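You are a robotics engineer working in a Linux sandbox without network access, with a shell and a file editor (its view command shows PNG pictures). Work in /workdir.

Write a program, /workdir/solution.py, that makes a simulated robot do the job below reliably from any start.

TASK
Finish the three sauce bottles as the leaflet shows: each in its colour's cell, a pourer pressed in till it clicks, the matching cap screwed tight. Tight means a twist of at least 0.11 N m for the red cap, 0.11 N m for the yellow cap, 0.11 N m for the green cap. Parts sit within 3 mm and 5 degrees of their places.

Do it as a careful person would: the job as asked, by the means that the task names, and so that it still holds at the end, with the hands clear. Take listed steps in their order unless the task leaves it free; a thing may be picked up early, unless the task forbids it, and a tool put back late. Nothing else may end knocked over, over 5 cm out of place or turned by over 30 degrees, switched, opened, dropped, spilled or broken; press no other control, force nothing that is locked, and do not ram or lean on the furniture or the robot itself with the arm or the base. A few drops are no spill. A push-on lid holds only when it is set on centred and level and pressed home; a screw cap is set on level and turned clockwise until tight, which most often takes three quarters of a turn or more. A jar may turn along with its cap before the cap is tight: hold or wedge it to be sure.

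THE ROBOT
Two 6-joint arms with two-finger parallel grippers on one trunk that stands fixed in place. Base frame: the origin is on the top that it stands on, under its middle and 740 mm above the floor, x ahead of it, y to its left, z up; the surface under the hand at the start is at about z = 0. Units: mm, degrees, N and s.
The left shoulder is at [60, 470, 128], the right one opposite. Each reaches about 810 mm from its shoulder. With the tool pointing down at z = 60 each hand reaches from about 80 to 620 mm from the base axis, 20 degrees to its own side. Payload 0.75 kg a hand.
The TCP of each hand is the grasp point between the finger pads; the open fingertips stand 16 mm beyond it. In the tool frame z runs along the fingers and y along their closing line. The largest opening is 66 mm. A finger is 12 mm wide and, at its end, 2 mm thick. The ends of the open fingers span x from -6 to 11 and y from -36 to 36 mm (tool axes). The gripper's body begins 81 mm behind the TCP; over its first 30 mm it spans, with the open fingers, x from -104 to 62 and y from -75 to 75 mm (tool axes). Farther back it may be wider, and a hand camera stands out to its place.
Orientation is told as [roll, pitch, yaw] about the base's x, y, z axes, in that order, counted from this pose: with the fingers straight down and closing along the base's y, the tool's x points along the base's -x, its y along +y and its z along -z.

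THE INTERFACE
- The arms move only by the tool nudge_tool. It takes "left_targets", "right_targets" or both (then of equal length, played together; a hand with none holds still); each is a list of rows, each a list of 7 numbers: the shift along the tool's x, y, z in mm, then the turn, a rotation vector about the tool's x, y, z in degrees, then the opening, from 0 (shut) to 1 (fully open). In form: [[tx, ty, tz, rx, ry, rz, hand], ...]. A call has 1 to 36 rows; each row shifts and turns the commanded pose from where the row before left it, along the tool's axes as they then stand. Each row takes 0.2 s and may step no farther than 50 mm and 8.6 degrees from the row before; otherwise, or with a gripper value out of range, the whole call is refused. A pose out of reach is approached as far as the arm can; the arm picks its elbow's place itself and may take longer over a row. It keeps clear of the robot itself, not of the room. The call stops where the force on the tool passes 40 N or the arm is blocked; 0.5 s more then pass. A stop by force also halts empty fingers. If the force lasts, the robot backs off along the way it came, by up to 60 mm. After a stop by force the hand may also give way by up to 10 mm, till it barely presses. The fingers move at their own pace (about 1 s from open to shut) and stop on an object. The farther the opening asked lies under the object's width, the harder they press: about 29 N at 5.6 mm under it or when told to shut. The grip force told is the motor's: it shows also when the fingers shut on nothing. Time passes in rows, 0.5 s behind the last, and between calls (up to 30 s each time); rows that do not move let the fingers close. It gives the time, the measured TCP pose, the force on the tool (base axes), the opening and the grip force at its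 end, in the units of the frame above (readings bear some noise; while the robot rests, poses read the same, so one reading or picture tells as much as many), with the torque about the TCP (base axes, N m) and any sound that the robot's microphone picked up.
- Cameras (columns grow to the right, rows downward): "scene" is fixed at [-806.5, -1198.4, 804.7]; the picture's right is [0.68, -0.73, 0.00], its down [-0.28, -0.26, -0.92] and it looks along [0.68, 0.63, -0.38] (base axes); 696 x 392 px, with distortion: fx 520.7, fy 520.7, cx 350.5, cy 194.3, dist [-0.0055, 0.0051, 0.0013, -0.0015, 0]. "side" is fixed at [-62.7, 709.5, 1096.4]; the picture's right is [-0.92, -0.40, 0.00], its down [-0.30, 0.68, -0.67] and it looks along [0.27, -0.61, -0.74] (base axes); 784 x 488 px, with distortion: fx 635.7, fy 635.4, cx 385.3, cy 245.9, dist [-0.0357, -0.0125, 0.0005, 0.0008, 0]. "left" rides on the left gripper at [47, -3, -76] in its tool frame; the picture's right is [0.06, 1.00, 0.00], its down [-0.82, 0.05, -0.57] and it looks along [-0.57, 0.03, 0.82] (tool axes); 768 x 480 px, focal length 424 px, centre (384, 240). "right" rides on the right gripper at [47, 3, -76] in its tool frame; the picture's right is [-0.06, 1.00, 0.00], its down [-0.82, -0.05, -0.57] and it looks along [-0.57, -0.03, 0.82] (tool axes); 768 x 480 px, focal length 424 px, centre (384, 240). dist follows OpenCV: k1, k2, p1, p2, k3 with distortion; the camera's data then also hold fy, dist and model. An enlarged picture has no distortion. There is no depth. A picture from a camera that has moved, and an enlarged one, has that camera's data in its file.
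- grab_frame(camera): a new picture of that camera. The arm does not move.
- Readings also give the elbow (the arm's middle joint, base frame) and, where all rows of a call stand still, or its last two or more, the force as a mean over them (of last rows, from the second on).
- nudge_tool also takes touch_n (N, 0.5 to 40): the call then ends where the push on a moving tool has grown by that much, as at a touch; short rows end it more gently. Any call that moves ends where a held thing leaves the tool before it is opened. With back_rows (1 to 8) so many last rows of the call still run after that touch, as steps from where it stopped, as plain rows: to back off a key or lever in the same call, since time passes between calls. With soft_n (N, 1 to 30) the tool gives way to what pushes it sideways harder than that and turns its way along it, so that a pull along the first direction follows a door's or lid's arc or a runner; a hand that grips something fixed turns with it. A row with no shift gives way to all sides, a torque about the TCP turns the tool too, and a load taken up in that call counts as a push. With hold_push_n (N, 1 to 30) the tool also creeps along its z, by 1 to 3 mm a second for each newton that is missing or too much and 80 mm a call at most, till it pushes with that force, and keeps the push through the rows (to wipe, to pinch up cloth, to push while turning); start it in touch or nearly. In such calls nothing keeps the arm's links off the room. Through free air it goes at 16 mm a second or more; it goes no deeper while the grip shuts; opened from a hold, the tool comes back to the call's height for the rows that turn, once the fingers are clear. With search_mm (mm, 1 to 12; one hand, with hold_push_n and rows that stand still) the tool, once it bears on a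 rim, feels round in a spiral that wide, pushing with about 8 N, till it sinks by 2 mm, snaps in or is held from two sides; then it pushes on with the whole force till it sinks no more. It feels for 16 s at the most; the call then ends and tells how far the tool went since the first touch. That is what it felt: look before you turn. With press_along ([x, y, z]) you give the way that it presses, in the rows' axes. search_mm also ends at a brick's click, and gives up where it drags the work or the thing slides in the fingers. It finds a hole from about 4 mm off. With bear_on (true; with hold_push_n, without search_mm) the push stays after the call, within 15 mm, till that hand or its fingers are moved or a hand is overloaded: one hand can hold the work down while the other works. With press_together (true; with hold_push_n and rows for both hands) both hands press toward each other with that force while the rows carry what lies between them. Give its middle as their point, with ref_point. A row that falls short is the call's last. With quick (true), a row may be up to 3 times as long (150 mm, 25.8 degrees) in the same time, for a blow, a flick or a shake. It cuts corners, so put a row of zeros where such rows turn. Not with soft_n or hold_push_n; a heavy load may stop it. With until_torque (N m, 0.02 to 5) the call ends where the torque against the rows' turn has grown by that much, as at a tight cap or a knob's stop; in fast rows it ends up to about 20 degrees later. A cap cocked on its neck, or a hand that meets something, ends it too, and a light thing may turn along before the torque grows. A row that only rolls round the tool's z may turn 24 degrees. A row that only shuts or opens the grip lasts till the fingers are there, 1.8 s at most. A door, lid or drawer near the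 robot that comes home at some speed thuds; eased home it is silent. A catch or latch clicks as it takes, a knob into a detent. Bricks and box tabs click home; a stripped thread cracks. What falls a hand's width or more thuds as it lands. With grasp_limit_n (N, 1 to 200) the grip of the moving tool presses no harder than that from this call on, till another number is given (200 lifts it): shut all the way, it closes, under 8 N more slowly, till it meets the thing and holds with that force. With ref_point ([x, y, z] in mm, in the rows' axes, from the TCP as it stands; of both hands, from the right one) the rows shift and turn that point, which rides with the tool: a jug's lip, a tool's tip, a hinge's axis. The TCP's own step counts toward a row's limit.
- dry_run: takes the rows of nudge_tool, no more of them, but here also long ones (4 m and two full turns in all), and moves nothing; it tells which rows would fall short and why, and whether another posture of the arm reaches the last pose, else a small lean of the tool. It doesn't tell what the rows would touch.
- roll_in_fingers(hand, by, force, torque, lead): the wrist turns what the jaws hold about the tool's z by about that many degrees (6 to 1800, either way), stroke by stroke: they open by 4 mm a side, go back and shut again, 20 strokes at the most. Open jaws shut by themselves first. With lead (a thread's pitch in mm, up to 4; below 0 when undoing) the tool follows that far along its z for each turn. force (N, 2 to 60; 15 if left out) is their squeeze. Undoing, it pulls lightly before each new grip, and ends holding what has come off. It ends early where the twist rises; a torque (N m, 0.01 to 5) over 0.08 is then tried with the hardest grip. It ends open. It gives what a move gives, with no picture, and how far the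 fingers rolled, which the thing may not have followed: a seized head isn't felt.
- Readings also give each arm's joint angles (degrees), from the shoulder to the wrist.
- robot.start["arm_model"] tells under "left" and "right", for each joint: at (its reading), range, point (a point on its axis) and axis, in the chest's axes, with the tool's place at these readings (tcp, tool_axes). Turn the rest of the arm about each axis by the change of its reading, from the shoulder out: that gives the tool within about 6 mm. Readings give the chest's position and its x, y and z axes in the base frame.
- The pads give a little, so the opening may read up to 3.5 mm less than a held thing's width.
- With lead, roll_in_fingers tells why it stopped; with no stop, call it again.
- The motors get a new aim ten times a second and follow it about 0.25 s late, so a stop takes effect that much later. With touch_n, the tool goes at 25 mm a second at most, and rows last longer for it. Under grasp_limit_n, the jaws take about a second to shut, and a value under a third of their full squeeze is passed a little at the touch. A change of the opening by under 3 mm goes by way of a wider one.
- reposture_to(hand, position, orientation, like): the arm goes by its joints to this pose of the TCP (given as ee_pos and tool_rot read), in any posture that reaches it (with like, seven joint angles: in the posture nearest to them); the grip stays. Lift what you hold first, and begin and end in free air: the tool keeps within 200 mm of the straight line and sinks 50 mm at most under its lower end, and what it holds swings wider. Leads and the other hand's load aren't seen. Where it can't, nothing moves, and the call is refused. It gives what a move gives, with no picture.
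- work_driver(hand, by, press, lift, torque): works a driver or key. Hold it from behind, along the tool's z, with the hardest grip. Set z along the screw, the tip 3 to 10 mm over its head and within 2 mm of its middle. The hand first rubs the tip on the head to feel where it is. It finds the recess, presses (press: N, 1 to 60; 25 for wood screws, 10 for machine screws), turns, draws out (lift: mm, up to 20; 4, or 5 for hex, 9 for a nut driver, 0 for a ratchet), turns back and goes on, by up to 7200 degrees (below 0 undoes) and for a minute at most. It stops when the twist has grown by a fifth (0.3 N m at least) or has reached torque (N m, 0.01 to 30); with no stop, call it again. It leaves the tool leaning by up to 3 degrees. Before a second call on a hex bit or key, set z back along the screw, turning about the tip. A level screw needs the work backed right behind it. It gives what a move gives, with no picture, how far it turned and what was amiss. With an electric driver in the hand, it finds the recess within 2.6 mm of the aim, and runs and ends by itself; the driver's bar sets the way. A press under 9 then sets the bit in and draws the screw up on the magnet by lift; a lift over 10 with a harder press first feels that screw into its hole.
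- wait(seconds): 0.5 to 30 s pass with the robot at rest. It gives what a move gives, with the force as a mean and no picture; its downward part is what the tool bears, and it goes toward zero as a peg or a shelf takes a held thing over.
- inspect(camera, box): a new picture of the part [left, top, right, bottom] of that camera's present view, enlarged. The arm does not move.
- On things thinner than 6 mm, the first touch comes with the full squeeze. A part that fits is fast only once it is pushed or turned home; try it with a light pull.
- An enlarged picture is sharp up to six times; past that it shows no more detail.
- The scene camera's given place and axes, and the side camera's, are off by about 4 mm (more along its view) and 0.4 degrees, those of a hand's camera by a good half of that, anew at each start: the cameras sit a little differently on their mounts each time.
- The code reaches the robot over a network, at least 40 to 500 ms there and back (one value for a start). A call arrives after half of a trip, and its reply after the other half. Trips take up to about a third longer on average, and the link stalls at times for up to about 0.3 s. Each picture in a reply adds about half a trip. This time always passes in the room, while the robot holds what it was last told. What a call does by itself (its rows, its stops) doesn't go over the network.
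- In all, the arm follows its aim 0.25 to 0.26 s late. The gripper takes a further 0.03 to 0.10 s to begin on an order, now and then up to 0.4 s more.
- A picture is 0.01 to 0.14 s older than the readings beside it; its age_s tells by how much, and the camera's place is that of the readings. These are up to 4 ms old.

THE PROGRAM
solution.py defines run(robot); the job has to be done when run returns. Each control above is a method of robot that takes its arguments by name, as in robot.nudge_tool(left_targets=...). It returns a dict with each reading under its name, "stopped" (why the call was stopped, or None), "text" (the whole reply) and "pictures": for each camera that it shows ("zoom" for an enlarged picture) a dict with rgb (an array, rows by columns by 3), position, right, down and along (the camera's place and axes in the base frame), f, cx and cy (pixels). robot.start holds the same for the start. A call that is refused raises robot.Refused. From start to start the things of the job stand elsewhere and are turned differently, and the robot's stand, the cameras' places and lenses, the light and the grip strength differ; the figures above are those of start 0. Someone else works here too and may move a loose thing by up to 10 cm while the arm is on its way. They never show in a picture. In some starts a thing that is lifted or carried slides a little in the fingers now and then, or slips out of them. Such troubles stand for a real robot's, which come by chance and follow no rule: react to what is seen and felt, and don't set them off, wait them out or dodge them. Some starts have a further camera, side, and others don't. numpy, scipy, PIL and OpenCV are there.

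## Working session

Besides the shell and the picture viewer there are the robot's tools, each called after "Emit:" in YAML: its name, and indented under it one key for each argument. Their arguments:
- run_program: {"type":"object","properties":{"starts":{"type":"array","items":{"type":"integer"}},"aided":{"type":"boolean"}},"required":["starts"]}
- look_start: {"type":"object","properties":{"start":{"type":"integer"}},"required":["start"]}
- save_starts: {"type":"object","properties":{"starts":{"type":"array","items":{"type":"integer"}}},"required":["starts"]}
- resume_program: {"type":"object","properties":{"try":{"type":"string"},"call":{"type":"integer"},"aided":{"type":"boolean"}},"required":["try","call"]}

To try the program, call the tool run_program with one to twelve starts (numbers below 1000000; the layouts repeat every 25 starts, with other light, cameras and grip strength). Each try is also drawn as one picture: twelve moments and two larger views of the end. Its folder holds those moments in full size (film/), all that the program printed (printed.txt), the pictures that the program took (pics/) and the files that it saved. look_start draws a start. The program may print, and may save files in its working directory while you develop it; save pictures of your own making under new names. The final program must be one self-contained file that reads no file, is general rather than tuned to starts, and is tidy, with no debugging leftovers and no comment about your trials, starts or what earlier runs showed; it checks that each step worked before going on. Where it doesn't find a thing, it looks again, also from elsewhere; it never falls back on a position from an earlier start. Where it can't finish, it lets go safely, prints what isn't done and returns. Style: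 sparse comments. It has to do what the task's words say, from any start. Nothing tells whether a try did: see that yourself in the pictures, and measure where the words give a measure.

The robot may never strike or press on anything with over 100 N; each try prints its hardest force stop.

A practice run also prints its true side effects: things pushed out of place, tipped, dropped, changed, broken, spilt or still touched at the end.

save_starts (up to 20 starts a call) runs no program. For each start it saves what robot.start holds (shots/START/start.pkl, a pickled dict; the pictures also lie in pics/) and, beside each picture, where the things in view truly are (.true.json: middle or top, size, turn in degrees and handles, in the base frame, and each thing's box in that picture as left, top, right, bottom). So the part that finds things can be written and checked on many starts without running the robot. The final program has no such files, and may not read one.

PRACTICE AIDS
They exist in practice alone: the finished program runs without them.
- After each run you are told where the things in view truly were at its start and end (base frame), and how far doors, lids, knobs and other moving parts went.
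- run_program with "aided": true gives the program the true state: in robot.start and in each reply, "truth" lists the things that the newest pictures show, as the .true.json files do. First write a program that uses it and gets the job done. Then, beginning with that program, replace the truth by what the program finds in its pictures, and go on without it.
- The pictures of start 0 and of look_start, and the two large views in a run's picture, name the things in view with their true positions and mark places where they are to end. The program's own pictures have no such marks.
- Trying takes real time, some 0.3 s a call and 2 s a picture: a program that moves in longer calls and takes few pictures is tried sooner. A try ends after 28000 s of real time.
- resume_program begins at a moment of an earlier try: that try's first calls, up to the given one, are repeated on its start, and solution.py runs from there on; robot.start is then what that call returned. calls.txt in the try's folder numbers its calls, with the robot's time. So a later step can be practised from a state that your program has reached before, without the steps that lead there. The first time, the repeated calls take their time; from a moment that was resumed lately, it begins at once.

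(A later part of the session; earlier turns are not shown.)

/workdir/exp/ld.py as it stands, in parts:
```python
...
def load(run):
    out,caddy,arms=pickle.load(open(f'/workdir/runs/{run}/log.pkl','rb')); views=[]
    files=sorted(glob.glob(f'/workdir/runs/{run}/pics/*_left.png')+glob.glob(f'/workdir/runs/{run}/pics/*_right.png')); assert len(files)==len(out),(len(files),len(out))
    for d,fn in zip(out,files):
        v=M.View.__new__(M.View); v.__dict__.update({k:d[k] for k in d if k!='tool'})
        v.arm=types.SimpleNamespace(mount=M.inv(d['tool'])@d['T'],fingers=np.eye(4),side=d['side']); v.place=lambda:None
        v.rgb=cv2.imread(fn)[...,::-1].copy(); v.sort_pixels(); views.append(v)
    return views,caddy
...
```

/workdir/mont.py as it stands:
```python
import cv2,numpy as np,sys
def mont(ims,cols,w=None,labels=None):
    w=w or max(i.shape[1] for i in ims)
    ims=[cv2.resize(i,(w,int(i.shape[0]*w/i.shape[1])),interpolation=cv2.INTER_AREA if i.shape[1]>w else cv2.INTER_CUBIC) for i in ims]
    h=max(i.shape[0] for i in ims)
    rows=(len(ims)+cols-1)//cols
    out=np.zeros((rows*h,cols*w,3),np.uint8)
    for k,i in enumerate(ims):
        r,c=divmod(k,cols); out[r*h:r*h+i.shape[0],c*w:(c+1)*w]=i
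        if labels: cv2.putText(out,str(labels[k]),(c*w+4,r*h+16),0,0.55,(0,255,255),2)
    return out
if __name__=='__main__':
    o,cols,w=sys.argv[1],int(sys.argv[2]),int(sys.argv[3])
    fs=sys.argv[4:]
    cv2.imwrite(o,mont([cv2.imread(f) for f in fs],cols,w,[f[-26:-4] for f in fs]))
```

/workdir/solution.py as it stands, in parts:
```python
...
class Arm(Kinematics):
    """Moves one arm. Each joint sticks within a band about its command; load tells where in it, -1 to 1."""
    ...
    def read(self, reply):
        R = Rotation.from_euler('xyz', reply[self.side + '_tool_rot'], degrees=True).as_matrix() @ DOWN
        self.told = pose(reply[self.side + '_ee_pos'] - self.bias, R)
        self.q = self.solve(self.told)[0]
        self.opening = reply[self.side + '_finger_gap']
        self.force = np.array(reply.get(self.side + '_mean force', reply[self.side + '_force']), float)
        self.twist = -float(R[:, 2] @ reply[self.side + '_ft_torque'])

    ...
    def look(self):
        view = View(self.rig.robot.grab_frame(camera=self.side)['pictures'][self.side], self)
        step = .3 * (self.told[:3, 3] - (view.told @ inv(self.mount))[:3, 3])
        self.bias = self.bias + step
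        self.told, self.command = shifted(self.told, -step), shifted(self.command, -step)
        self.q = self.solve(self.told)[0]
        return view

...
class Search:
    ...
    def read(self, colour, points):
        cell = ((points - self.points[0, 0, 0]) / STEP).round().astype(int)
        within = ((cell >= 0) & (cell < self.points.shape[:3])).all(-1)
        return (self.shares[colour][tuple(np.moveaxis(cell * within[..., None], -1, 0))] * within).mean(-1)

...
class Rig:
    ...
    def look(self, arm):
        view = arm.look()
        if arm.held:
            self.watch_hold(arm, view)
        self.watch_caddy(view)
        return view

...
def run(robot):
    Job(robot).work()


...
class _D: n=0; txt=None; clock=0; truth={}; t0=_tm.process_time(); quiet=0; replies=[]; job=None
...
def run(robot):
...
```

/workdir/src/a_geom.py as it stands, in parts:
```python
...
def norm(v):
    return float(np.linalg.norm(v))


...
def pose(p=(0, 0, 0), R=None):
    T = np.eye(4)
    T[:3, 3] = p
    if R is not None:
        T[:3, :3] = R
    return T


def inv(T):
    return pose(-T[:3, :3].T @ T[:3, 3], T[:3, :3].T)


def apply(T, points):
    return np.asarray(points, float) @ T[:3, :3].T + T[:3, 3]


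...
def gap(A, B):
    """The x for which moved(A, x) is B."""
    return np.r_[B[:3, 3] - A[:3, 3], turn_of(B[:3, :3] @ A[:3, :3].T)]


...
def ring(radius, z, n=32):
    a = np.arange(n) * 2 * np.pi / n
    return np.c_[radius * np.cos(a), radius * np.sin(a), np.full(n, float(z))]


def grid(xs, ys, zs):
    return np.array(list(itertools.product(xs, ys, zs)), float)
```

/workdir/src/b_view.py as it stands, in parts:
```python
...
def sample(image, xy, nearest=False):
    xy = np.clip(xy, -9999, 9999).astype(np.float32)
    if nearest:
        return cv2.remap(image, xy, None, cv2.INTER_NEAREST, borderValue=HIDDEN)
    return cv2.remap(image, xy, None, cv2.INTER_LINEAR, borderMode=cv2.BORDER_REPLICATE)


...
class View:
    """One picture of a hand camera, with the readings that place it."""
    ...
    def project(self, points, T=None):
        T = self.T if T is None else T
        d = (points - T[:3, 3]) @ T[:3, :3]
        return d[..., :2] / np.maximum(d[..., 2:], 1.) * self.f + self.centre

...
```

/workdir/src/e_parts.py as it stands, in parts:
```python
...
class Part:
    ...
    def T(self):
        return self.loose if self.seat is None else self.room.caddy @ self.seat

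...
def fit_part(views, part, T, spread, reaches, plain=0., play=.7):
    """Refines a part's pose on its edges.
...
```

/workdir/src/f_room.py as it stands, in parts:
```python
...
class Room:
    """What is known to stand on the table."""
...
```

```bash
cd /workdir && cat dev/wrap.py exp/lay.py exp/ld.py exp/pl.py; ls runs; ls runs/011_start4 | head -80
```

```text
# ================= development wrapper (not part of the final program)
import pickle as _pk, time as _tm, traceback as _tb, os as _os
np.set_printoptions(linewidth=250, suppress=True, precision=1)
class _D: n=0; txt=None; clock=0; truth={}; t0=_tm.process_time(); quiet=0; replies=[]; job=None
def _p(*a):
    if _D.txt is None: _D.txt=open('out.txt','w')
    print('%4d %5.0f'%(_D.n,_D.clock),*a,file=_D.txt,flush=True)
class _Robot:
    def __init__(s,r): s.r=r; s.start=r.start; s.Refused=r.Refused; s.note(r.start); _D.replies.append(('start',{},s.strip(r.start)))
    def strip(s,r):
        r=dict(r); r['pictures']={k:{a:b for a,b in p.items() if a!='rgb'} for k,p in r.get('pictures',{}).items()}; return r
    def note(s,r):
        for t in r.get('truth') or []:
            n=t['name']
            if any(w in n for w in('bottle','cap','caddy','pourer','leaflet')):
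                c=np.array(t['centre']); L=_D.truth.setdefault(n,[])
                if 'pourer' in n:
                    if not any(norm(c-o)<2.5 for o in L[-12:]): L.append(c); _p('      truth',n,t['centre'],t['tilt'])
                elif not L or norm(c-L[-1])>2.5: L.append(c); _p('      truth',n,t['centre'],t['yaw'],t['tilt'])
    def __getattr__(s,name):
        f=getattr(s.r,name)
        def g(**kw):
            r=f(**kw); _D.n+=1; _D.clock=r.get('clock',_D.clock); s.note(r); _D.replies.append((name,kw,s.strip(r)))
            if name=='nudge_tool':
                side='left' if 'left_targets' in kw else 'right'
                extra=[l for l in r['text'].split('\n') if not l.startswith(('left','right','clock','chest','stops so'))]
                _p('    .',side[0],len(kw[side+'_targets']),np.array(r[side+'_ee_pos']),'g',r[side+'_finger_gap'],'F',np.array(r[side+'_force']),'tz',r[side+'_ft_torque'][2],'q6',r[side+'_joint angles'][6],*(['>>',r['stopped'],' / '.join(extra)[:300]] if r['stopped'] or extra else []))
            return r
        return g
def _fmt(a):
    if isinstance(a,Arm): return a.side
    if isinstance(a,Part): return str(a)+('' if a.T is None else '%s t%d'%(a.centre.round(),angle(a.T[:3,2],UP)))
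    if isinstance(a,Hold): return 'hold(slant %d w %d %s)'%(a.slant,a.width,a.T[:3,3])
    if isinstance(a,np.ndarray) and a.shape==(4,4): return 'T%s z%s'%(a[:3,3],(a[:3,2]*100).round())
    if isinstance(a,(list,tuple)): return '['+' '.join(map(_fmt,a))+']'
    if isinstance(a,View): return 'v%d'%a.n
    if isinstance(a,float): return '%.2f'%a
    if callable(a) or isinstance(a,Plan): return ''
    return str(a)
def _trace(cls,name,enter=True,quiet=False):
    if not hasattr(cls,name): return
    f=getattr(cls,name)
    def g(self,*a,**k):
        if enter: _p('>',name,*map(_fmt,a))
        _D.quiet+=quiet; t=_tm.process_time()
        try: r=f(self,*a,**k)
        except Trouble as e: _p('! ',name,'TROUBLE',e); raise
        finally: _D.quiet-=quiet
        t=_tm.process_time()-t
        if r is not None: _p('<',name,_fmt(r),'cpu %.0f'%t if t>3 else '')
        return r
    setattr(cls,name,g)
def _draw(views,part,T,tag):
    ims=[]
    for v in views[-4:]:
        im=v.rgb[...,::-1].copy(); e=outline(v,part.shape,part.colour,T)
        if e:
            for p in e[1]: cv2.circle(im,(int(p[0]*16),int(p[1]*16)),16,(255,255,0),-1,16,4)
        cv2.putText(im,'%d'%v.n,(5,25),0,.8,(255,255,255),2); ims.append(im)
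    cv2.imwrite('z%04d_%s.jpg'%(_D.n,tag),np.hstack(ims))
_fit0,_best0,_look0,_watch0,_caddy0,_hol0,_settle0=fit_part,best_fit,Arm.look,Rig.watch_hold,Rig.watch_caddy,hollowness,Arm.settle
def fit_part(views,part,T,*a,**k):
    f=_fit0(views,part,T,*a,**k)
    if not _D.quiet:
        held=views[-1].arm.held is part
        if f:
            d=gap(T,f['T']); d=np.kron(np.eye(2),views[-1].tool[:3,:3].T)@d if held else d
            _p('   fit','held' if held else '',part,len(views),'share %.2f last %.2f'%(f['share'],f['last']),d)
            if not held: _draw(views,part,f['T'],part.shape.name)
        else: _p('   fit',part,'NONE')
    return f
def best_fit(views,part,guesses,reaches):
    _D.quiet+=1; f=_best0(views,part,guesses,reaches); _D.quiet-=1
    if not _D.quiet:
        _p('   best',part,f and ('%.2f'%f['share'],gap(guesses[0],f['T']),_fmt(f['T'])))
        if f: _draw(views,part,f['T'],'best')
    return f
def _look(self):
    v=_look0(self); v.n=_D.n; return v
def _watch(self,arm,view):
    _watch0(self,arm,view); _p('   hold',_fmt(arm.hold)); 
    keep=view.labels; _draw([view],arm.held,view.tool@arm.hold,'held')
def _caddy(self,view):
    c=self.calibration; before=c.places and c.caddy; T=view.T; n=len(c.places); m=len(c.sightings); _caddy0(self,view)
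    if view.over_caddy is not None or len(c.sightings)>m:
        _p('   caddy',view.arm.side,'NEW PLACE' if len(c.places)>n else '','added' if len(c.sightings)>m else 'local',gap(before@pose(UP*46),T@inv(view.over_caddy)@pose(UP*46)) if n and view.over_caddy is not None else '')
def hollowness(view,T):
    h=_hol0(view,T)
    if h is not None: _p('   hollow',view.n,'%.2f'%h,_fmt(T))
    return h
def _settle(self,T,*a,**k):
    n=_D.n; r=_settle0(self,T,*a,**k); _p('   settle',r,_D.n-n,gap(T,self.tool)); return r
Arm.look,Rig.watch_hold,Rig.watch_caddy,Arm.settle=_look,_watch,_caddy,_settle
for _n in 'survey calibrate find_again examine take let_go set_down line_up enter press screw fasten check advance finish recover square park stroke'.split(): _trace(Job,_n)
for _n in 'sight_place lower next_part'.split(): _trace(Job,_n,False)
for _n in 'choose'.split(): _trace(Plan,_n,False)
_trace(Search,'find',True,True)
_run0=run
def run(robot):
    init=Job.__init__
    def keep(self,r): _D.job=self; init(self,r)
    Job.__init__=keep
    try: _run0(_Robot(robot))
    except Exception: _p('CRASH',_tb.format_exc()); print(_tb.format_exc()[-600:])
    j=_D.job; _p('END',{COLOURS[c]:len(s) for c,s in j.stacks.items()},'cpu %.0f'%(_tm.process_time()-_D.t0)); print('END',[len(s) for s in j.stacks.values()],_D.n,'calls')
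    _pk.dump(_D.replies,open('replies.pkl','wb'))
import json,numpy as np
def things(s):
    d={}
    best=[]
    for c in ('side','scene','left','right'):
        try: t=json.load(open(f'/workdir/shots/{s}/pics/000_{c}.true.json'))['things']
        except: continue
        for x in t:
            k=(x['name'],tuple(x['centre']))
            d[k]=x
    return list(d.values())
if __name__=='__main__':
  for s in range(25):
    T=things(s); cad=[t for t in T if 'caddy' in t['name']][0]
    c=np.array(cad['centre'][:2]); y=np.radians(cad['yaw']); u=np.array([np.cos(y),np.sin(y)])
    reach=[(int(np.linalg.norm(c+u*k-[60,470])),int(np.linalg.norm(c+u*k-[60,-470]))) for k in (-76,0,76)]
    odd=[]
    for t in T:
        n=t['name']
        if ('bottle' in n or 'cap' in n or 'pourer' in n) and 'board' not in n:
            p=np.array(t['centre'][:2])-c; l=np.array([p@u,p@[-u[1],u[0]]]); d=np.linalg.norm(np.maximum(abs(l)-[116,44],0))
            if t['tilt']>0 or d<40 or t['centre'][0]>470:
                odd.append('%s%s(%d,%d,%d)t%d d%d'%(n[0],n.split()[-1][0].upper(),*t['centre'],t['tilt'],d))
    print(s,len(T),reach,' '.join(odd))
import sys,glob,pickle,types; sys.path[:0]=['/workdir','/workdir/exp']
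import numpy as np,cv2
from mont import mont
from lay import things
np.set_printoptions(linewidth=200,suppress=True,precision=2)
M=types.ModuleType('M'); exec(compile(''.join(open(f).read() for f in sorted(glob.glob('/workdir/src/*.py'))),'ALL','exec'),M.__dict__)
def load(run):
    out,caddy,arms=pickle.load(open(f'/workdir/runs/{run}/log.pkl','rb')); views=[]
    files=sorted(glob.glob(f'/workdir/runs/{run}/pics/*_left.png')+glob.glob(f'/workdir/runs/{run}/pics/*_right.png')); assert len(files)==len(out),(len(files),len(out))
    for d,fn in zip(out,files):
        v=M.View.__new__(M.View); v.__dict__.update({k:d[k] for k in d if k!='tool'})
        v.arm=types.SimpleNamespace(mount=M.inv(d['tool'])@d['T'],fingers=np.eye(4),side=d['side']); v.place=lambda:None
        v.rgb=cv2.imread(fn)[...,::-1].copy(); v.sort_pixels(); views.append(v)
    return views,caddy
RUNS=['010_start%d'%s for s in (0,1,6,9,13,14,19,22)]
def load2(run):
    out,caddy=pickle.load(open(f'/workdir/runs/{run}/log.pkl','rb'))[:2]; views=[]
    for d in out:
        v=M.View.__new__(M.View); v.__dict__.update({k:d[k] for k in d if k not in('tool','png')})
        tool=d.get('tool',d['T']@M.inv(M.pose([47,0,-76],np.array([[0,1,0],[-.82,0,-.57],[-.57,0,.82]]).T)))
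        v.arm=types.SimpleNamespace(mount=M.inv(tool)@d['T'],fingers=np.eye(4),side=d['side']); v.place=lambda:None
        v.rgb=cv2.imdecode(d['png'],1)[...,::-1].copy(); v.sort_pixels(); views.append(v)
    return views,caddy
from ld import *
import time,sim
rng=np.random.default_rng(int(sys.argv[1]))
def build(s):
    rob=sim.fake(M,s); arms=[M.Arm(k,None,rob.start) for k in('left','right')]
    room=M.Room(); tr=things(s); k=0
    shape=M.block(M.TABLE_LOW,M.TABLE_HIGH,[3.]).shape[:2]
    room.seen=np.ones(shape,bool); room.cloth=np.full(shape,200.)
    for t in tr:
        n=t['name']; c=np.array(t['centre'])
        if 'caddy' in n: room.caddy=M.pose(c*[1,1,0],M.rz(t['yaw']))
        elif 'board' in n: room.boards.append((M.pose(c*[1,1,0],M.rz(t['yaw'])),(t['size'][0]/2,t['size'][1]/2,10)))
        elif 'leaflet' in n: R=M.rz(t['yaw']+90); room.leaflet=M.pose(c*[1,1,0]-R[:,0]*96,R)
        elif any(w in n for w in('bottle','cap','pourer')):
            p=[p for p in room.parts if p.loose is None and p.shape.name in n and (p.colour==M.PALE or M.COLOURS[p.colour] in n)][0]
            R=M.rz(t['yaw'])
            for _ in range(50):
                if t['tilt']>10: R=M.rz(rng.uniform(0,360))@M.ry(t['tilt'])@M.rz(45*(c[2]==28 and p.shape is M.BOTTLE))
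                p.loose=M.pose(c-R@p.shape.middle,R)
                if room.distance(M.apply(p.loose,p.shape.points)+[0,0,10],[p]).min()>-1: break
    return arms,room
for s in ([int(a) for a in sys.argv[2:]] or range(25)):
    arms,room=build(s); stack={c:[] for c in M.COLOURS}; out=[]; t0=time.time()
    for shape in (M.BOTTLE,M.POURER,M.CAP):
        parts=[p for p in room.parts if p.shape is shape]
        for c,p in zip(M.COLOURS,parts):
            if p.loose is None: continue
            seat=M.pose([M.CELL_X[c],0,shape.level]); txt=''
            for step in range(5):
                plan=M.Plan(room,arms,p,room.caddy@seat,stack[c])
                try: arm,hold,G=plan.choose()
                except M.Trouble: txt+='FAIL<<<<(%s)'%plan.direct.min(1); break
                txt+='%s%d/%d'%(arm.side[0],hold.slant,M.angle(G[:3,2],-M.UP))
                cost,H=plan.to_place(arm,hold)
                if cost<np.inf: txt+='=%d'%cost; break
                cost,H=plan.to_table(arm,hold); T=H@hold.T; tilt=M.angle(T[:3,2],M.UP)
                p.loose=T if tilt>45 else M.standing(T); txt+='>(%d,%d)t%d/%d '%(*p.centre[:2],tilt,M.angle(H[:3,2],-M.UP))
            else: txt+='LOOP<<<<'
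            p.seat=seat; stack[c].append(p); out.append('%s%s:%s'%(M.COLOURS[c][0],shape.name[0].upper(),txt))
    print(s,'%.0fs'%(time.time()-t0),' | '.join(out),flush=True)
003_start0
004_start11
004_start21
004_start3
005_start0
006_start4
007_start4
008_start4
009_start4
010_start0
010_start1
010_start13
010_start14
010_start19
010_start22
010_start6
010_start9
011_start20
011_start4
calls.txt
film
film.png
out.txt
pics
printed.txt
replies.pkl
solution.py
z0061_best.jpg
z0063_bottle.jpg
z0068_held.jpg
z0070_held.jpg
z0072_held.jpg
z0075_held.jpg
z0087_bottle.jpg
z0093_best.jpg
z0095_bottle.jpg
z0100_held.jpg
z0102_held.jpg
z0104_held.jpg
z0110_held.jpg
z0121_bottle.jpg
z0127_best.jpg
z0129_bottle.jpg
z0134_held.jpg
z0136_held.jpg
z0138_held.jpg
z0140_held.jpg
z0151_bottle.jpg
z0157_best.jpg
z0159_pourer.jpg
z0164_held.jpg
z0166_bottle.jpg
z0166_held.jpg
z0168_bottle.jpg
z0168_held.jpg
z0171_held.jpg
z0182_pourer.jpg
```

View /workdir/runs/011_start4/z0182_pourer.jpg

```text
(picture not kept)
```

```bash
cd /workdir && cat runs/011_start4/out.txt | sed -n '1,400p' | grep -v 'park' | awk '$1>=150 && $1<=235' | cut -c1-220
```

```text
 150   305     . l 18 [267.9 -14.3 220.4] g 65.4 F [-5.8 19.6 -7.8] tz 0.06 q6 -118.3
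 151   305    caddy left  added [ 0.  -0.1  0.2  0.   0.   0. ]
 151   305    fit  yellow bottle 3 share 0.42 last 0.55 [ 0.3  1.3 -1.2  1.2 -0.4  0.6]
 151   305    fit  yellow bottle 3 share 0.44 last 0.57 [ 0.3  0.9 -6.8  0.9 -0.3  0.6]
 151   305    fit  yellow bottle 3 share 0.44 last 0.57 [  0.3   0.7 -12.4   0.7  -0.3   0.6]
 151   305 < check [[-0.5 -0.5 -0.4 -0.6  0.5  0.6] [v147 v149 v151]] 
 151   305 < advance True cpu 4
 151   305 < finish True cpu 4
 151   305 < next_part [white pourer[426. 113.  13.] t4 2] cpu 4
 151   305 > finish white pourer[426. 113.  13.] t4 2
 151   305 > advance white pourer[426. 113.  13.] t4 2
 151   305 < choose [left hold(slant 0 w 13 [ 3.5  0.  27.5]) T[428.7 111.5  28.8] z[  -3.   -6. -100.]] 
 151   305 > examine left white pourer[426. 113.  13.] t4
 152   311     . l 6 [426.9  63.4 154.9] g 65.4 F [-14.4  22.1  -7.6] tz -0.12 q6 -139.8
 154   314     . l 13 [440.2 163.2 154.4] g 65.4 F [ 17.1 -14.1   4.1] tz -0.02 q6 -65.9
 155   314    caddy left  local [-0.2  0.   0.1  0.   0.  -0. ]
 156   318     . l 10 [366.1 113.8 152.9] g 65.4 F [ 10.  -15.6   0.7] tz -0.05 q6 14.5
 157   318    caddy left  local [ 0.2 -0.1  0.1  0.   0.   0. ]
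 157   318    best white pourer ('0.78', array([ 0.4,  0.7, -0.2,  3.4, -2.9, -2.9]), 'T[425.6 112.6   1.1] z[ -2.   0. 100.]')
 157   318 < examine [v153 v155 v157] 
 157   318 < choose [left hold(slant 0 w 13 [ 3.5  0.  27.5]) T[427.6 110.4  28.7] z[   2.   -0. -100.]] 
 157   318 > take left white pourer[425. 113.  13.] t1 hold(slant 0 w 13 [ 3.5  0.  27.5]) T[427.6 110.4  28.7] z[   2.   -0. -100.] [v153 v155 v157]
 158   321     . l 6 [430.4 113.4  61.2] g 26.3 F [ 2.1 -2.6  5.2] tz 0.01 q6 1.5
 159   321    fit  white pourer 4 share 0.79 last 0.76 [-0.3  0.4  0.8  0.1  0.7  0.1]
 160   323     . l 7 [430.1 114.8  50.8] g 26.3 F [ 0.2 -0.3  4.2] tz 0.02 q6 0.5
 160   323    settle True 1 [-0.5 -0.3 -1.3 -0.1 -0.1 -0.3]
 161   324     . l 5 [429.7 115.9  28. ] g 26.3 F [ 1.8 -2.9  5.1] tz 0.04 q6 0.5
 162   326     . l 3 [429.8 116.3  27.5] g 11.9 F [-3.2  1.8  4.5] tz 0.02 q6 0.7
 163   328       truth white pourer [428.0, 117.0, 43.0] 0
 163   328     . l 7 [430.4 116.4  58.4] g 11.9 F [-1.8 -0.1 -8.1] tz -0.01 q6 0.6
 164   328    fit held white pourer 1 share 0.60 last 0.67 [ 0.7  0.  -0.5  0.   0.9  0. ]
 164   328    fit held white pourer 1 share 0.69 last 0.79 [ 1.3  0.  -1.9  0.   1.  -0. ]
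 164   328    hold T[ 3.   0.  27.1] z[  -2.    0. -100.]
 164   328 > enter left 2 T[259.  -15.2 142.5] z[   1.   -2. -100.]
 164   328 > line_up left 2 T[259.  -15.2 142.5] z[   1.   -2. -100.]
 165   332       truth white pourer [271.0, -34.0, 203.0] 6
 165   332     . l 13 [273.1 -34.6 217.9] g 11.9 F [-6.8 18.2 -7.9] tz -0.01 q6 -2.9
 166   332    fit held white pourer 1 share 0.62 last 0.71 [ 0.2  0.  -0.1 -0.   0.3  0. ]
```

```bash
cd /workdir && awk '$1>=166 && $1<=232' runs/011_start4/out.txt | cut -c1-200; cat runs/011_start4/printed.txt | tail -20; head -30 runs/011_start4/calls.txt
```

```text
 166   332    fit held white pourer 1 share 0.62 last 0.71 [ 0.2  0.  -0.1 -0.   0.3  0. ]
 166   332    fit held white pourer 1 share 0.63 last 0.71 [ 0.3 -0.  -0.4 -0.   0.2  0. ]
 166   332    hold T[ 3.2  0.  27. ] z[  -2.    0. -100.]
 166   332    caddy left  local [ 0.4 -0.1 -0.   0.  -0.  -0.1]
 166   332    fit  yellow bottle 1 share 0.30 last 0.36 [-0.2  0.8 -0.  -0.  -0.  -0.4]
 166   332 < sight_place T[258.3 -12.1 115.3] z[ -0.  -0. 100.] 
 166   332 > park right
 167   333       truth white pourer [264.0, -23.0, 164.0] 1
 167   333     . l 3 [266.9 -23.8 178.6] g 11.9 F [ 3.  -8.2 -1. ] tz 0.03 q6 -3.0
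 168   333    fit held white pourer 1 share 0.68 last 0.77 [ 0.1 -0.  -0.1 -0.   0.1  0. ]
 168   333    fit held white pourer 1 share 0.68 last 0.77 [ 0.2 -0.  -0.4 -0.  -0.2  0. ]
 168   333    hold T[ 3.3  0.  26.9] z[  -2.    0. -100.]
 168   333    caddy left  local [ 0.1  0.3  0.4  0.  -0.  -0. ]
 168   333    fit  yellow bottle 2 share 0.42 last 0.46 [-0.1  0.5 -0.1  0.1  0.1 -0.2]
 168   333 < sight_place T[258.3 -12.2 115.7] z[ -0.  -0. 100.] 
 169   335       truth white pourer [262.0, -12.0, 138.0] 1
 169   335     . l 7 [265.  -13.2 152.2] g 11.9 F [ 0.5 -4.7  5.8] tz 0.02 q6 -3.7
 170   337     . l 7 [263.8 -12.4 152.2] g 11.9 F [ 0.1 -3.6  6.3] tz 0.01 q6 -3.2
 170   337    settle True 2 [-0.2 -0.2 -0.1  0.1  0.1  0.1]
 171   337    fit held white pourer 1 share 0.55 last 0.62 [ 0.1 -0.1 -0.3 -0.   0.4  0. ]
 171   337    fit held white pourer 1 share 0.58 last 0.65 [ 0.5 -0.1 -1.2 -0.   0.2 -0. ]
 171   337    hold T[ 3.4 -0.  26.6] z[  -3.    0. -100.]
 171   337    caddy left  local [ 0.2 -0.1 -0.2  0.   0.   0. ]
 171   337 < line_up T[259.1 -14.8 142.7] z[   1.   -2. -100.] 
 172   339       truth white pourer [261.0, -11.0, 127.0] 1
 172   339     . l 6 [264.2 -12.  142.1] g 12.3 F [  6.9 -17.6  10.9] tz 0.03 q6 -3.3 >> None heard: snap
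 172   339 < lower 1.78 
 172   339 < enter T[259.1 -14.8 142.7] z[   1.   -2. -100.] 
 172   339 > fasten left 2 T[259.1 -14.8 142.7] z[   1.   -2. -100.]
 172   339 > press left
 172   339 < press True 
 172   339 > let_go left
 173   340     . l 2 [264.3 -11.1 142. ] g 12.3 F [-3.9 11.6 -8.4] tz -0.01 q6 -3.3
 174   341     . l 2 [264.1 -12.1 143.4] g 26.1 F [-3.8  7.8 -6.3] tz 0.02 q6 -3.3
 175   343     . l 5 [264.6 -12.1 171.2] g 26.1 F [-7.9 20.5 -7. ] tz -0.03 q6 -3.3
 175   343 < fasten True 
 175   343 > check left white pourer[258. -12. 130.] t0 2
 175   343 > park right
 176   344     . l 4 [254.9  13.  222.8] g 66.3 F [ 0.2  0.5 -7.5] tz -0.02 q6 -1.7
 177   344    caddy left  added [-0.  -0.1 -0.2 -0.  -0.1  0.1]
 177   344 > park right
 178   350     . l 22 [299.8  -4.9 211.6] g 66.3 F [-3.4  4.8  0.6] tz -0.02 q6 -158.9
 179   350    caddy left  local [ 0.   0.3 -0.1 -0.   0.1 -0. ]
 179   350 > park right
 180   358     . l 36 [236.4 -27.9 212.3] g 66.3 F [  6.8 -24.5   7.1] tz 0.08 q6 119.3
 181   360     . l 6 [226.9 -31.1 217.8] g 66.3 F [  3.4 -12.8   0.9] tz -0.12 q6 158.1
 182   360    caddy left  added [ 0.2  0.2 -0.2  0.  -0.1 -0. ]
 182   360    fit  white pourer 3 share 0.21 last 0.13 [ 0.8  0.3  1.1 -0.8 -0.   0.1]
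 182   360    fit  white pourer 3 share 0.19 last 0.11 [ 1.1  0.4 -4.5 -0.8 -0.9  0.3]
 182   360    fit  white pourer 3 share 0.21 last 0.15 [  0.5   0.2 -10.2  -0.9   0.3   0.9]
 182   360 > find_again white pourer[258. -12. 130.] t0 [258.6 -11.8  -0.2]
 182   360 > park left
 183   364     . l 16 [230.2 436.7 278.6] g 66.3 F [ 7.2 -2.1  4.8] tz 0.04 q6 10.6
 184   367     . r 11 [243.3 -91.7 227.8] g 66.0 F [ -6.4 -10.4  -5.2] tz 0.11 q6 49.7
 185   367    caddy right  added [ 0.5 -0.2 -0.4  0.   0.  -0. ]
 185   367 > park left
 186   369     . r 6 [171.2  32.  231.8] g 66.0 F [ -5.6 -24.7 -11.6] tz 0.06 q6 102.2
 187   369    caddy right  added [-0.4 -0.3 -0.1  0.  -0.  -0. ]
 187   369 > park left
 188   372     . r 10 [252.4  22.7 250.9] g 66.0 F [ 9.9 24.3 10. ] tz 0.04 q6 151.7
 189   372    caddy right  added [-0.2 -0.4  0.   0.  -0.  -0. ]
 189   372 > park left
 190   380     . r 34 [342.9 -38.1 237.2] g 66.0 F [-12.9 -18.2 -10.7] tz 0.02 q6 -97.9
 191   380    caddy right  local [-0.3  0.1 -0.2  0.   0.   0. ]
 191   380 > find white pourer
 191   380 > survey
 191   380 > park right
 192   391     . r 22 [ 233.3 -430.1  277.7] g 66.0 F [8.1 3.3 7.6] tz 0.02 q6 13.9
 193   392     . l 3 [179.6 473.2 291.9] g 66.3 F [ 7.1 -1.8  6.1] tz -0.01 q6 -1.6
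 194   392 > park right
 195   396     . l 17 [395.9 474.8 289.2] g 66.3 F [-12.4  -3.6  -8.5] tz 0.1 q6 109.9
 196   396 > park right
 197   398     . l 7 [285.5 356.6 291.3] g 66.3 F [ 9.3 -4.2  7.5] tz 0.0 q6 115.4
 198   398 > park right
 199   401     . l 7 [266.2 155.1 285. ] g 66.3 F [-9.4  9.9 -9.1] tz 0.13 q6 130.8
 200   401 > park right
 201   405     . l 17 [ 89.2 275.1 291.1] g 66.3 F [ 1.8 -7.5  8.3] tz 0.03 q6 45.0
 202   405    caddy left NEW PLACE added 
 202   405 > park right
 203   408     . l 10 [292.6 303.7 269.6] g 66.3 F [-10.8   5.3  -7.8] tz 0.06 q6 -64.8
 204   408    caddy left  added [-3.  -1.6  0.5 -0.  -0.  -0.3]
 204   408 > park right
 205   410     . l 6 [346.4 312.  290.9] g 66.3 F [ 0.  -1.  -5.5] tz -0.02 q6 -41.1
 206   410    caddy left  local [-0.3 -0.4  0.2  0.  -0.   0.1]
 206   410 > park right
 207   414     . l 18 [312.1 118.2 286.1] g 66.3 F [ -9.1  15.3 -11.8] tz -0.05 q6 104.2
 208   414 > park right
 209   417     . l 10 [272.8 228.5 291.5] g 66.3 F [  7.1 -10.1   8.3] tz 0.02 q6 39.1
 210   417    caddy left  local [-1.  -0.7  0.4 -0.1  0.2 -0.3]
 210   417 > park left
 211   420     . l 7 [231.4 432.3 280.7] g 66.3 F [ 7.5 -3.9  5.8] tz 0.0 q6 13.5
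 212   421     . r 4 [ 190.5 -431.5  292.3] g 66.0 F [8.8 1.2 6.6] tz 0.0 q6 1.2
 213   421 > park left
 214   425     . r 18 [ 403.3 -372.9  289.3] g 66.0 F [-15.2  -0.2  -9.6] tz -0.11 q6 113.4
 215   425 > park left
 216   428     . r 7 [ 259.7 -287.   291.1] g 66.0 F [9.3 7.2 7.8] tz 0.06 q6 117.1
 217   428 > park left
 218   430     . r 9 [ 136.3 -121.8  308.7] g 66.0 F [ -3.4 -11.6  -9.7] tz -0.1 q6 94.0
 219   430    caddy right  local [-0.5 -1.   0.1  0.   0.  -0. ]
 219   430 > park left
 220   434     . r 17 [ 297.8 -222.8  271.4] g 66.0 F [-10.5  -8.7  -8.7] tz -0.1 q6 -56.3
 221   434    caddy right  added [-1.5 -0.7 -0.3  0.1  0.1 -0. ]
 221   434 > park left
 222   439     . r 18 [254.7 -50.6 288.1] g 66.0 F [ -6.7 -17.  -10.7] tz 0.0 q6 -154.8
 223   439    caddy right  local [-0.2 -0.  -0.  -0.   0.1  0.1]
 223   439 > park left
 224   442     . r 9 [ 418.4 -135.7  310.5] g 66.0 F [-14.4 -14.7 -12.2] tz 0.0 q6 -121.6
 225   442    caddy right  added [ 0.1 -0.   0.  -0.   0.  -0. ]
 225   442 > park left
 226   446     . r 17 [ 231.5 -144.8  275.1] g 66.0 F [ 5.6 15.6  6.8] tz -0.07 q6 23.7
 227   446    caddy right  local [ 0.  -0.   0.7  0.   0.1 -0. ]
 227   446 > park left
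 228   449     . r 10 [ 323.9 -268.2  277.9] g 66.0 F [8.1 8.5 6.8] tz -0.12 q6 -60.7
 229   449    caddy right NEW PLACE added 
 229   449 > find red cap
 229   449 < find T[ 377.  -326.3    0.7] z[ -0.  -1. 100.] 
 229   449 > find yellow cap
 229   449 < find T[ 234.2 -288.1    1.9] z[ -0.   1. 100.] 
 229   449 > find green cap
 229   449 < find T[ 510.9 -195.1    0.9] z[  1.   1. 100.] 
 229   449 > find white pourer
 229   449 < find T[439.   18.7   1.4] z[ -3.  -1. 100.] 
 229   449 > find white pourer
 229   449 < find T[ 278.5 -144.    11.5] z[  1.  -2. 100.] 
 229   449 > find white pourer
 229   449 !  find_again TROUBLE not found
 229   449 !  check TROUBLE not found
 229   449 !  advance TROUBLE not found
 229   449 !  finish TROUBLE not found
 229   449 CRASH Traceback (most recent call last):
 229   449 END {'red': 1, 'yellow': 1, 'green': 1} cpu 73
8, in g
    try: r=f(self,*a,**k)
           ~^^^^^^^^^^^^^
  File "solution.py", line 1775, in advance
    off, _ = self.check(arm, part, colour)
             ~~~~~~~~~~^^^^^^^^^^^^^^^^^^^
  File "solution.py", line 1858, in g
    try: r=f(self,*a,**k)
           ~^^^^^^^^^^^^^
  File "solution.py", line 1749, in check
    self.find_again(part, caddy[:3, 3])
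    ~~~~~~~~~~~~~~~^^^^^^^^^^^^^^^^^^^^
  File "solution.py", line 1858, in g
    try: r=f(self,*a,**k)
           ~^^^^^^^^^^^^^
  File "solution.py", line 1546, in find_again
    raise Trouble('not found')
<run_path>.Trouble: not found

END [1, 1, 1] 229 calls
1 3.3 s nudge_tool
2 6.3 s nudge_tool
3 6.3 s grab_frame
4 11.3 s nudge_tool
5 11.3 s grab_frame
6 14.9 s nudge_tool
7 15.0 s grab_frame
8 17.5 s nudge_tool
9 17.6 s grab_frame
10 25.2 s nudge_tool
11 25.2 s grab_frame
12 30.3 s nudge_tool
13 30.4 s grab_frame
14 32.8 s nudge_tool
15 32.8 s grab_frame
16 36.6 s nudge_tool
17 36.7 s grab_frame
18 38.9 s nudge_tool
19 38.9 s grab_frame
20 45.3 s nudge_tool
21 46.4 s nudge_tool
22 46.5 s grab_frame
23 50.6 s nudge_tool
24 50.7 s grab_frame
25 52.8 s nudge_tool
26 52.9 s grab_frame
27 56.2 s nudge_tool
28 56.2 s grab_frame
29 60.0 s nudge_tool
30 60.0 s grab_frame
```

View /workdir/runs/011_start4/z0168_bottle.jpg

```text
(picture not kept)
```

```bash
cd /workdir && ls runs/011_start4/pics | head -8; ls runs/011_start4/pics | wc -l; cat > exp/rp.py <<'EOF'
"""replay a recorded run with its own solution.py; replay(run, upto) -> module, job, views by call number"""
import sys,glob,pickle,types,os,tempfile
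import numpy as np,cv2
class Stop(BaseException): pass
def replay(run,upto=10**9,source=None):
    d=f'/workdir/runs/{run}'; R=pickle.load(open(d+'/replies.pkl','rb'))
    files=sorted(f for f in glob.glob(d+'/pics/*.png'))
    start=[f for f in files if os.path.basename(f).startswith('000_')]; files=[f for f in files if f not in start]
    class Rob:
        class Refused(Exception): pass
        def __init__(s): s.start=R[0][2]; s.k=0; s.p=0
        def __getattr__(s,name):
            def f(**kw):
                s.k+=1
                if s.k>upto or s.k>=len(R): raise Stop
                n,_,r=R[s.k]
                if n!=name: print('diverged at',s.k); raise Stop
                for c,p in r['pictures'].items(): p['rgb']=cv2.imread(files[s.p])[...,::-1].copy(); s.p+=1
                return r
            return f
    M=types.ModuleType('M'); exec(compile(open(source or d+'/solution.py').read(),'SOL','exec'),M.__dict__)
    os.makedirs('/tmp/rp',exist_ok=True); os.chdir('/tmp/rp'); views={}; look=M.Arm.look
    def keep(self):
        v=look(self); views[v.n]=v; return v
    M.Arm.look=keep
    try: M.run(Rob())
    except Stop: pass
    os.chdir('/workdir')
    return M,M._D.job,views
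if __name__=='__main__':
    M,job,views=replay(sys.argv[1])
    out={n:dict(T=v.T,tool=v.tool,f=v.f,centre=v.centre,opening=v.opening,rgb=v.rgb,labels=v.labels,over_caddy=v.over_caddy) for n,v in views.items()}
    pickle.dump((out,job.room.caddy),open('/tmp/views_%s.pkl'%sys.argv[1],'wb'))
EOF
time OMP_NUM_THREADS=1 python3 exp/rp.py 011_start4; tail -3 /tmp/rp/out.txt
```

```text
000_left.json
000_left.png
000_right.json
000_right.png
000_scene.json
000_scene.png
000_side.json
000_side.png
192
Traceback (most recent call last):
  File "SOL", line 1915, in run
  File "SOL", line 1810, in run
  File "SOL", line 1803, in work
  File "SOL", line 1858, in g
  File "SOL", line 1786, in finish
  File "SOL", line 1858, in g
  File "SOL", line 1775, in advance
  File "SOL", line 1858, in g
  File "SOL", line 1749, in check
  File "SOL", line 1858, in g
  File "SOL", line 1546, in find_again
M.Trouble: not found

END [1, 1, 1] 229 calls
M.Trouble: not found

 229   449 END {'red': 1, 'yellow': 1, 'green': 1} cpu 61
real	1m2.092s
user	1m1.152s
sys	0m1.166s
```

```bash
cd /workdir && cat >> exp/ld.py <<'EOF'
def load3(run):
    out,caddy=pickle.load(open('/tmp/views_%s.pkl'%run,'rb')); views={}
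    for n,d in out.items():
        v=M.View.__new__(M.View); v.__dict__.update({k:d[k] for k in d if k!='tool'}); v.n=n
        v.arm=types.SimpleNamespace(mount=M.inv(d['tool'])@d['T'],fingers=np.eye(4)); v.place=lambda:None; views[n]=v
    return views,caddy
def crop(v,point,half=24,scale=9):
    xy=v.project(np.array([point]))[0]; r=half*v.f/M.norm(point-v.T[:3,3]); s=scale*half/r
    A=np.array([[s,0,half*scale-s*xy[0]],[0,s,half*scale-s*xy[1]]])
    return cv2.warpAffine(v.rgb[...,::-1],A,(2*half*scale,)*2,flags=cv2.INTER_CUBIC),A
def dots(im,A,xy,c=(255,255,0)):
    for p in np.c_[xy,np.ones(len(xy))]@A.T: cv2.circle(im,(int(p[0]*16),int(p[1]*16)),20,c,-1,16,4)
EOF
cat > exp/t1.py <<'EOF'
from ld import *
V,_=load3('011_start4'); ims=[]
for n,x in ((168,0),(168,-76),(168,76),(151,0),(149,76),(179,-76),(177,0),(182,0)):
    v=V[n]; C=v.T@M.inv(v.over_caddy); T=C@M.pose([x,0,12.3])
    im,A=crop(v,M.apply(T,[0,0,112]))
    for r in (7.5,10.7): dots(im,A,v.project(M.apply(T,M.ring(r,112,24))))
    if n>172 and x==0: dots(im,A,v.project(M.apply(T,M.ring(1.5,127,12))),(0,0,255))
    ims.append(im)
cv2.imwrite('/workdir/v/a.jpg',np.vstack([np.hstack(ims[:4]),np.hstack(ims[4:])]))
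EOF
cd exp && python3 t1.py
```

```text
(no output)
```

View /workdir/v/a.jpg

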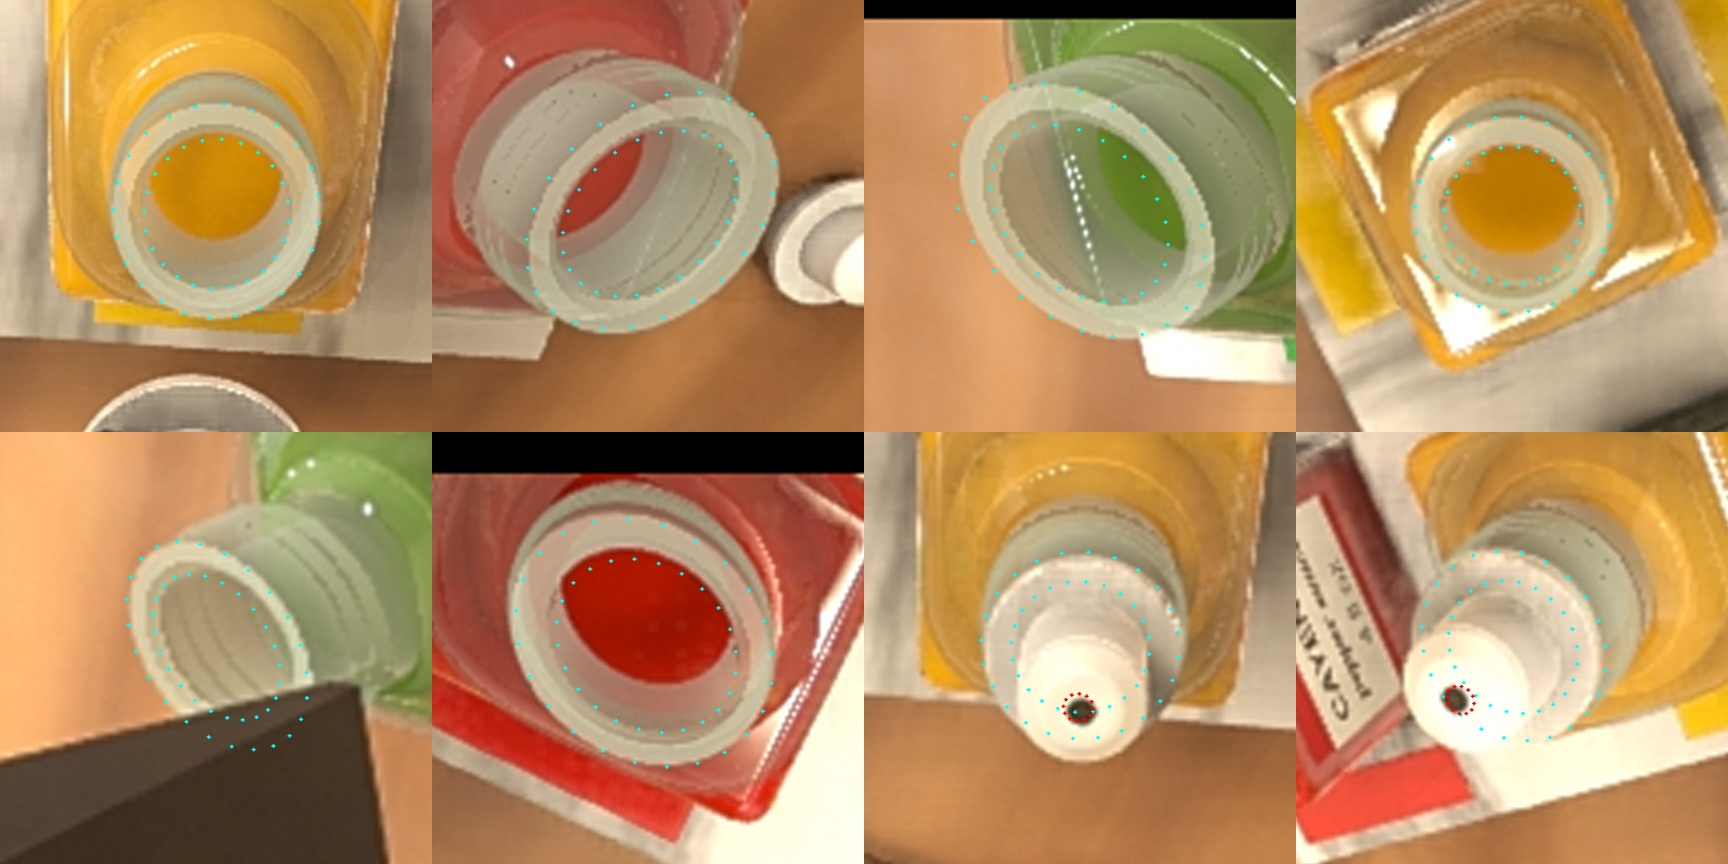

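```bash
cd /workdir && cat > exp/t1.py <<'EOF'
from ld import *
import time
V,_=load3('011_start4'); ims=[]
def find_circle(views,T,bright,dark,heights=(0,)):
    spots=M.grid(*[np.arange(-4,4.1,.25)]*2,heights); score=0
    for view in views:
        image=np.log(view.rgb.min(2)+np.float32(25))
        for radii,sign in((bright,1),(dark,-1)):
            P=M.apply(T,spots[:,None]+np.concatenate([M.ring(r,0,24) for r in radii]))
            score=score+sign*M.sample(image,view.project(P)).mean(1)/len(views)
    return score.max(),spots[score.argmax()]
for n,x in ((168,0),(168,-76),(168,76),(151,0),(149,0),(179,-76),(177,0),(182,0),(179,0),(177,76),(177,-76),(182,76)):
    v=V[n]; C=v.T@M.inv(v.over_caddy); T=C@M.pose([x,0,124.3])
    im,A=crop(v,T[:3,3])
    s,p=find_circle([v],T,(8.8,9.5,10.2),(7.7,11.4)); s2,p2=find_circle([v],T@M.pose([0,0,15]),(2.1,2.9),(.5,1))
    print(n,x,'mouth %.2f'%s,p,'hole %.2f'%s2,p2)
    if n>172 and x==0: dots(im,A,v.project(M.apply(T,p2+M.ring(1.5,15,12))),(0,0,255))
    else:
        for r in (8.3,10.7): dots(im,A,v.project(M.apply(T,p+M.ring(r,0,24))))
    ims.append(im)
cv2.imwrite('/workdir/v/a.jpg',cv2.resize(np.vstack([np.hstack(ims[k:k+4]) for k in(0,4,8)]),None,fx=.7,fy=.7))
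vs=[V[k] for k in(177,179,182)]; C=vs[-1].T@M.inv(vs[-1].over_caddy); t=time.time()
print(find_circle(vs,C@M.pose([0,0,139.3]),(2.1,2.9),(.5,1),np.arange(-2,12,.5)),time.time()-t)
room=M.Room(); room.caddy=C; p=room.parts[-1]
for plain in(0,.5,1):
  for x in (0,76):
    for up in (0,6):
        f=M.fit_part(vs,p,C@M.pose([x,0,115.3+up]),(2,2,4,3,3,5),(5,3,2,1,1),plain); print(plain,x,up,f and (round(f['share'],2),M.gap(C@M.pose([x,0,115.3]),f['T'])))
EOF
cd exp && python3 t1.py
```

```text
168 0 mouth 0.56 [0.25 0.25 0.  ] hole 0.65 [ 2.25 -3.5   0.  ]
168 -76 mouth 0.36 [0.   0.25 0.  ] hole 0.66 [-1.5 -1.   0. ]
168 76 mouth 0.35 [-0.75 -0.25  0.  ] hole 0.12 [ 1.5 -2.   0. ]
151 0 mouth 0.42 [ 0.5 -0.5  0. ] hole 0.58 [-1. -1.  0.]
149 0 mouth 0.34 [0.25 0.25 0.  ] hole 0.43 [0.5 2.5 0. ]
179 -76 mouth 0.61 [-0.25 -0.25  0.  ] hole 0.65 [-3.75  1.75  0.  ]
177 0 mouth 0.21 [0.  0.5 0. ] hole 1.22 [-0.5  0.5  0. ]
182 0 mouth 0.12 [-2.  -0.5  0. ] hole 1.18 [-0.5   0.25  0.  ]
179 0 mouth 0.25 [1.25 0.25 0.  ] hole 0.64 [0.25 0.25 0.  ]
177 76 mouth 0.41 [-0.75  0.    0.  ] hole 0.17 [-2.5 -3.   0. ]
177 -76 mouth 0.23 [-0.75  0.    0.  ] hole 0.32 [2. 0. 0.]
182 76 mouth 0.61 [-0.5 -0.5  0. ] hole 0.56 [-1.75  2.5   0.  ]
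(np.float32(1.0169297), array([-0.25,  0.25,  0.5 ])) 1.8565130233764648
0 0 0 (np.float64(0.2), array([ 0.53, -0.33,  1.12, -0.51,  0.05,  0.21]))
0 0 6 (np.float64(0.2), array([ 0.77, -0.26,  1.66, -0.82, -0.85,  0.55]))
0 76 0 (np.float64(0.16), array([ 0.36,  1.45, -1.7 , -1.71,  1.18, -0.46]))
0 76 6 (np.float64(0.09), array([ 0.76, -2.  ,  9.76, -1.67,  0.13,  0.15]))
0.5 0 0 (np.float64(0.6), array([ 0.05, -0.22,  0.86,  0.27,  0.66, -0.48]))
0.5 0 6 (np.float64(0.6), array([-0.01, -0.29,  0.98,  0.26,  0.72, -0.16]))
0.5 76 0 (np.float64(0.4), array([ 0.44,  0.07,  0.35, -2.26,  0.79,  0.28]))
0.5 76 6 (np.float64(0.32), array([ 0.78, -2.1 ,  7.75, -2.71, -0.65,  0.09]))
1 0 0 (np.float64(0.62), array([ 0.05, -0.23,  0.89,  0.22,  0.57, -0.14]))
1 0 6 (np.float64(0.62), array([ 0.03, -0.26,  1.06,  0.22,  0.46, -0.04]))
1 76 0 (np.float64(0.42), array([ 0.59, -0.13,  0.44, -2.69, -0.25,  0.08]))
1 76 6 (np.float64(0.4), array([ 0.77, -1.92,  7.3 , -2.47, -0.79, -0.09]))
```

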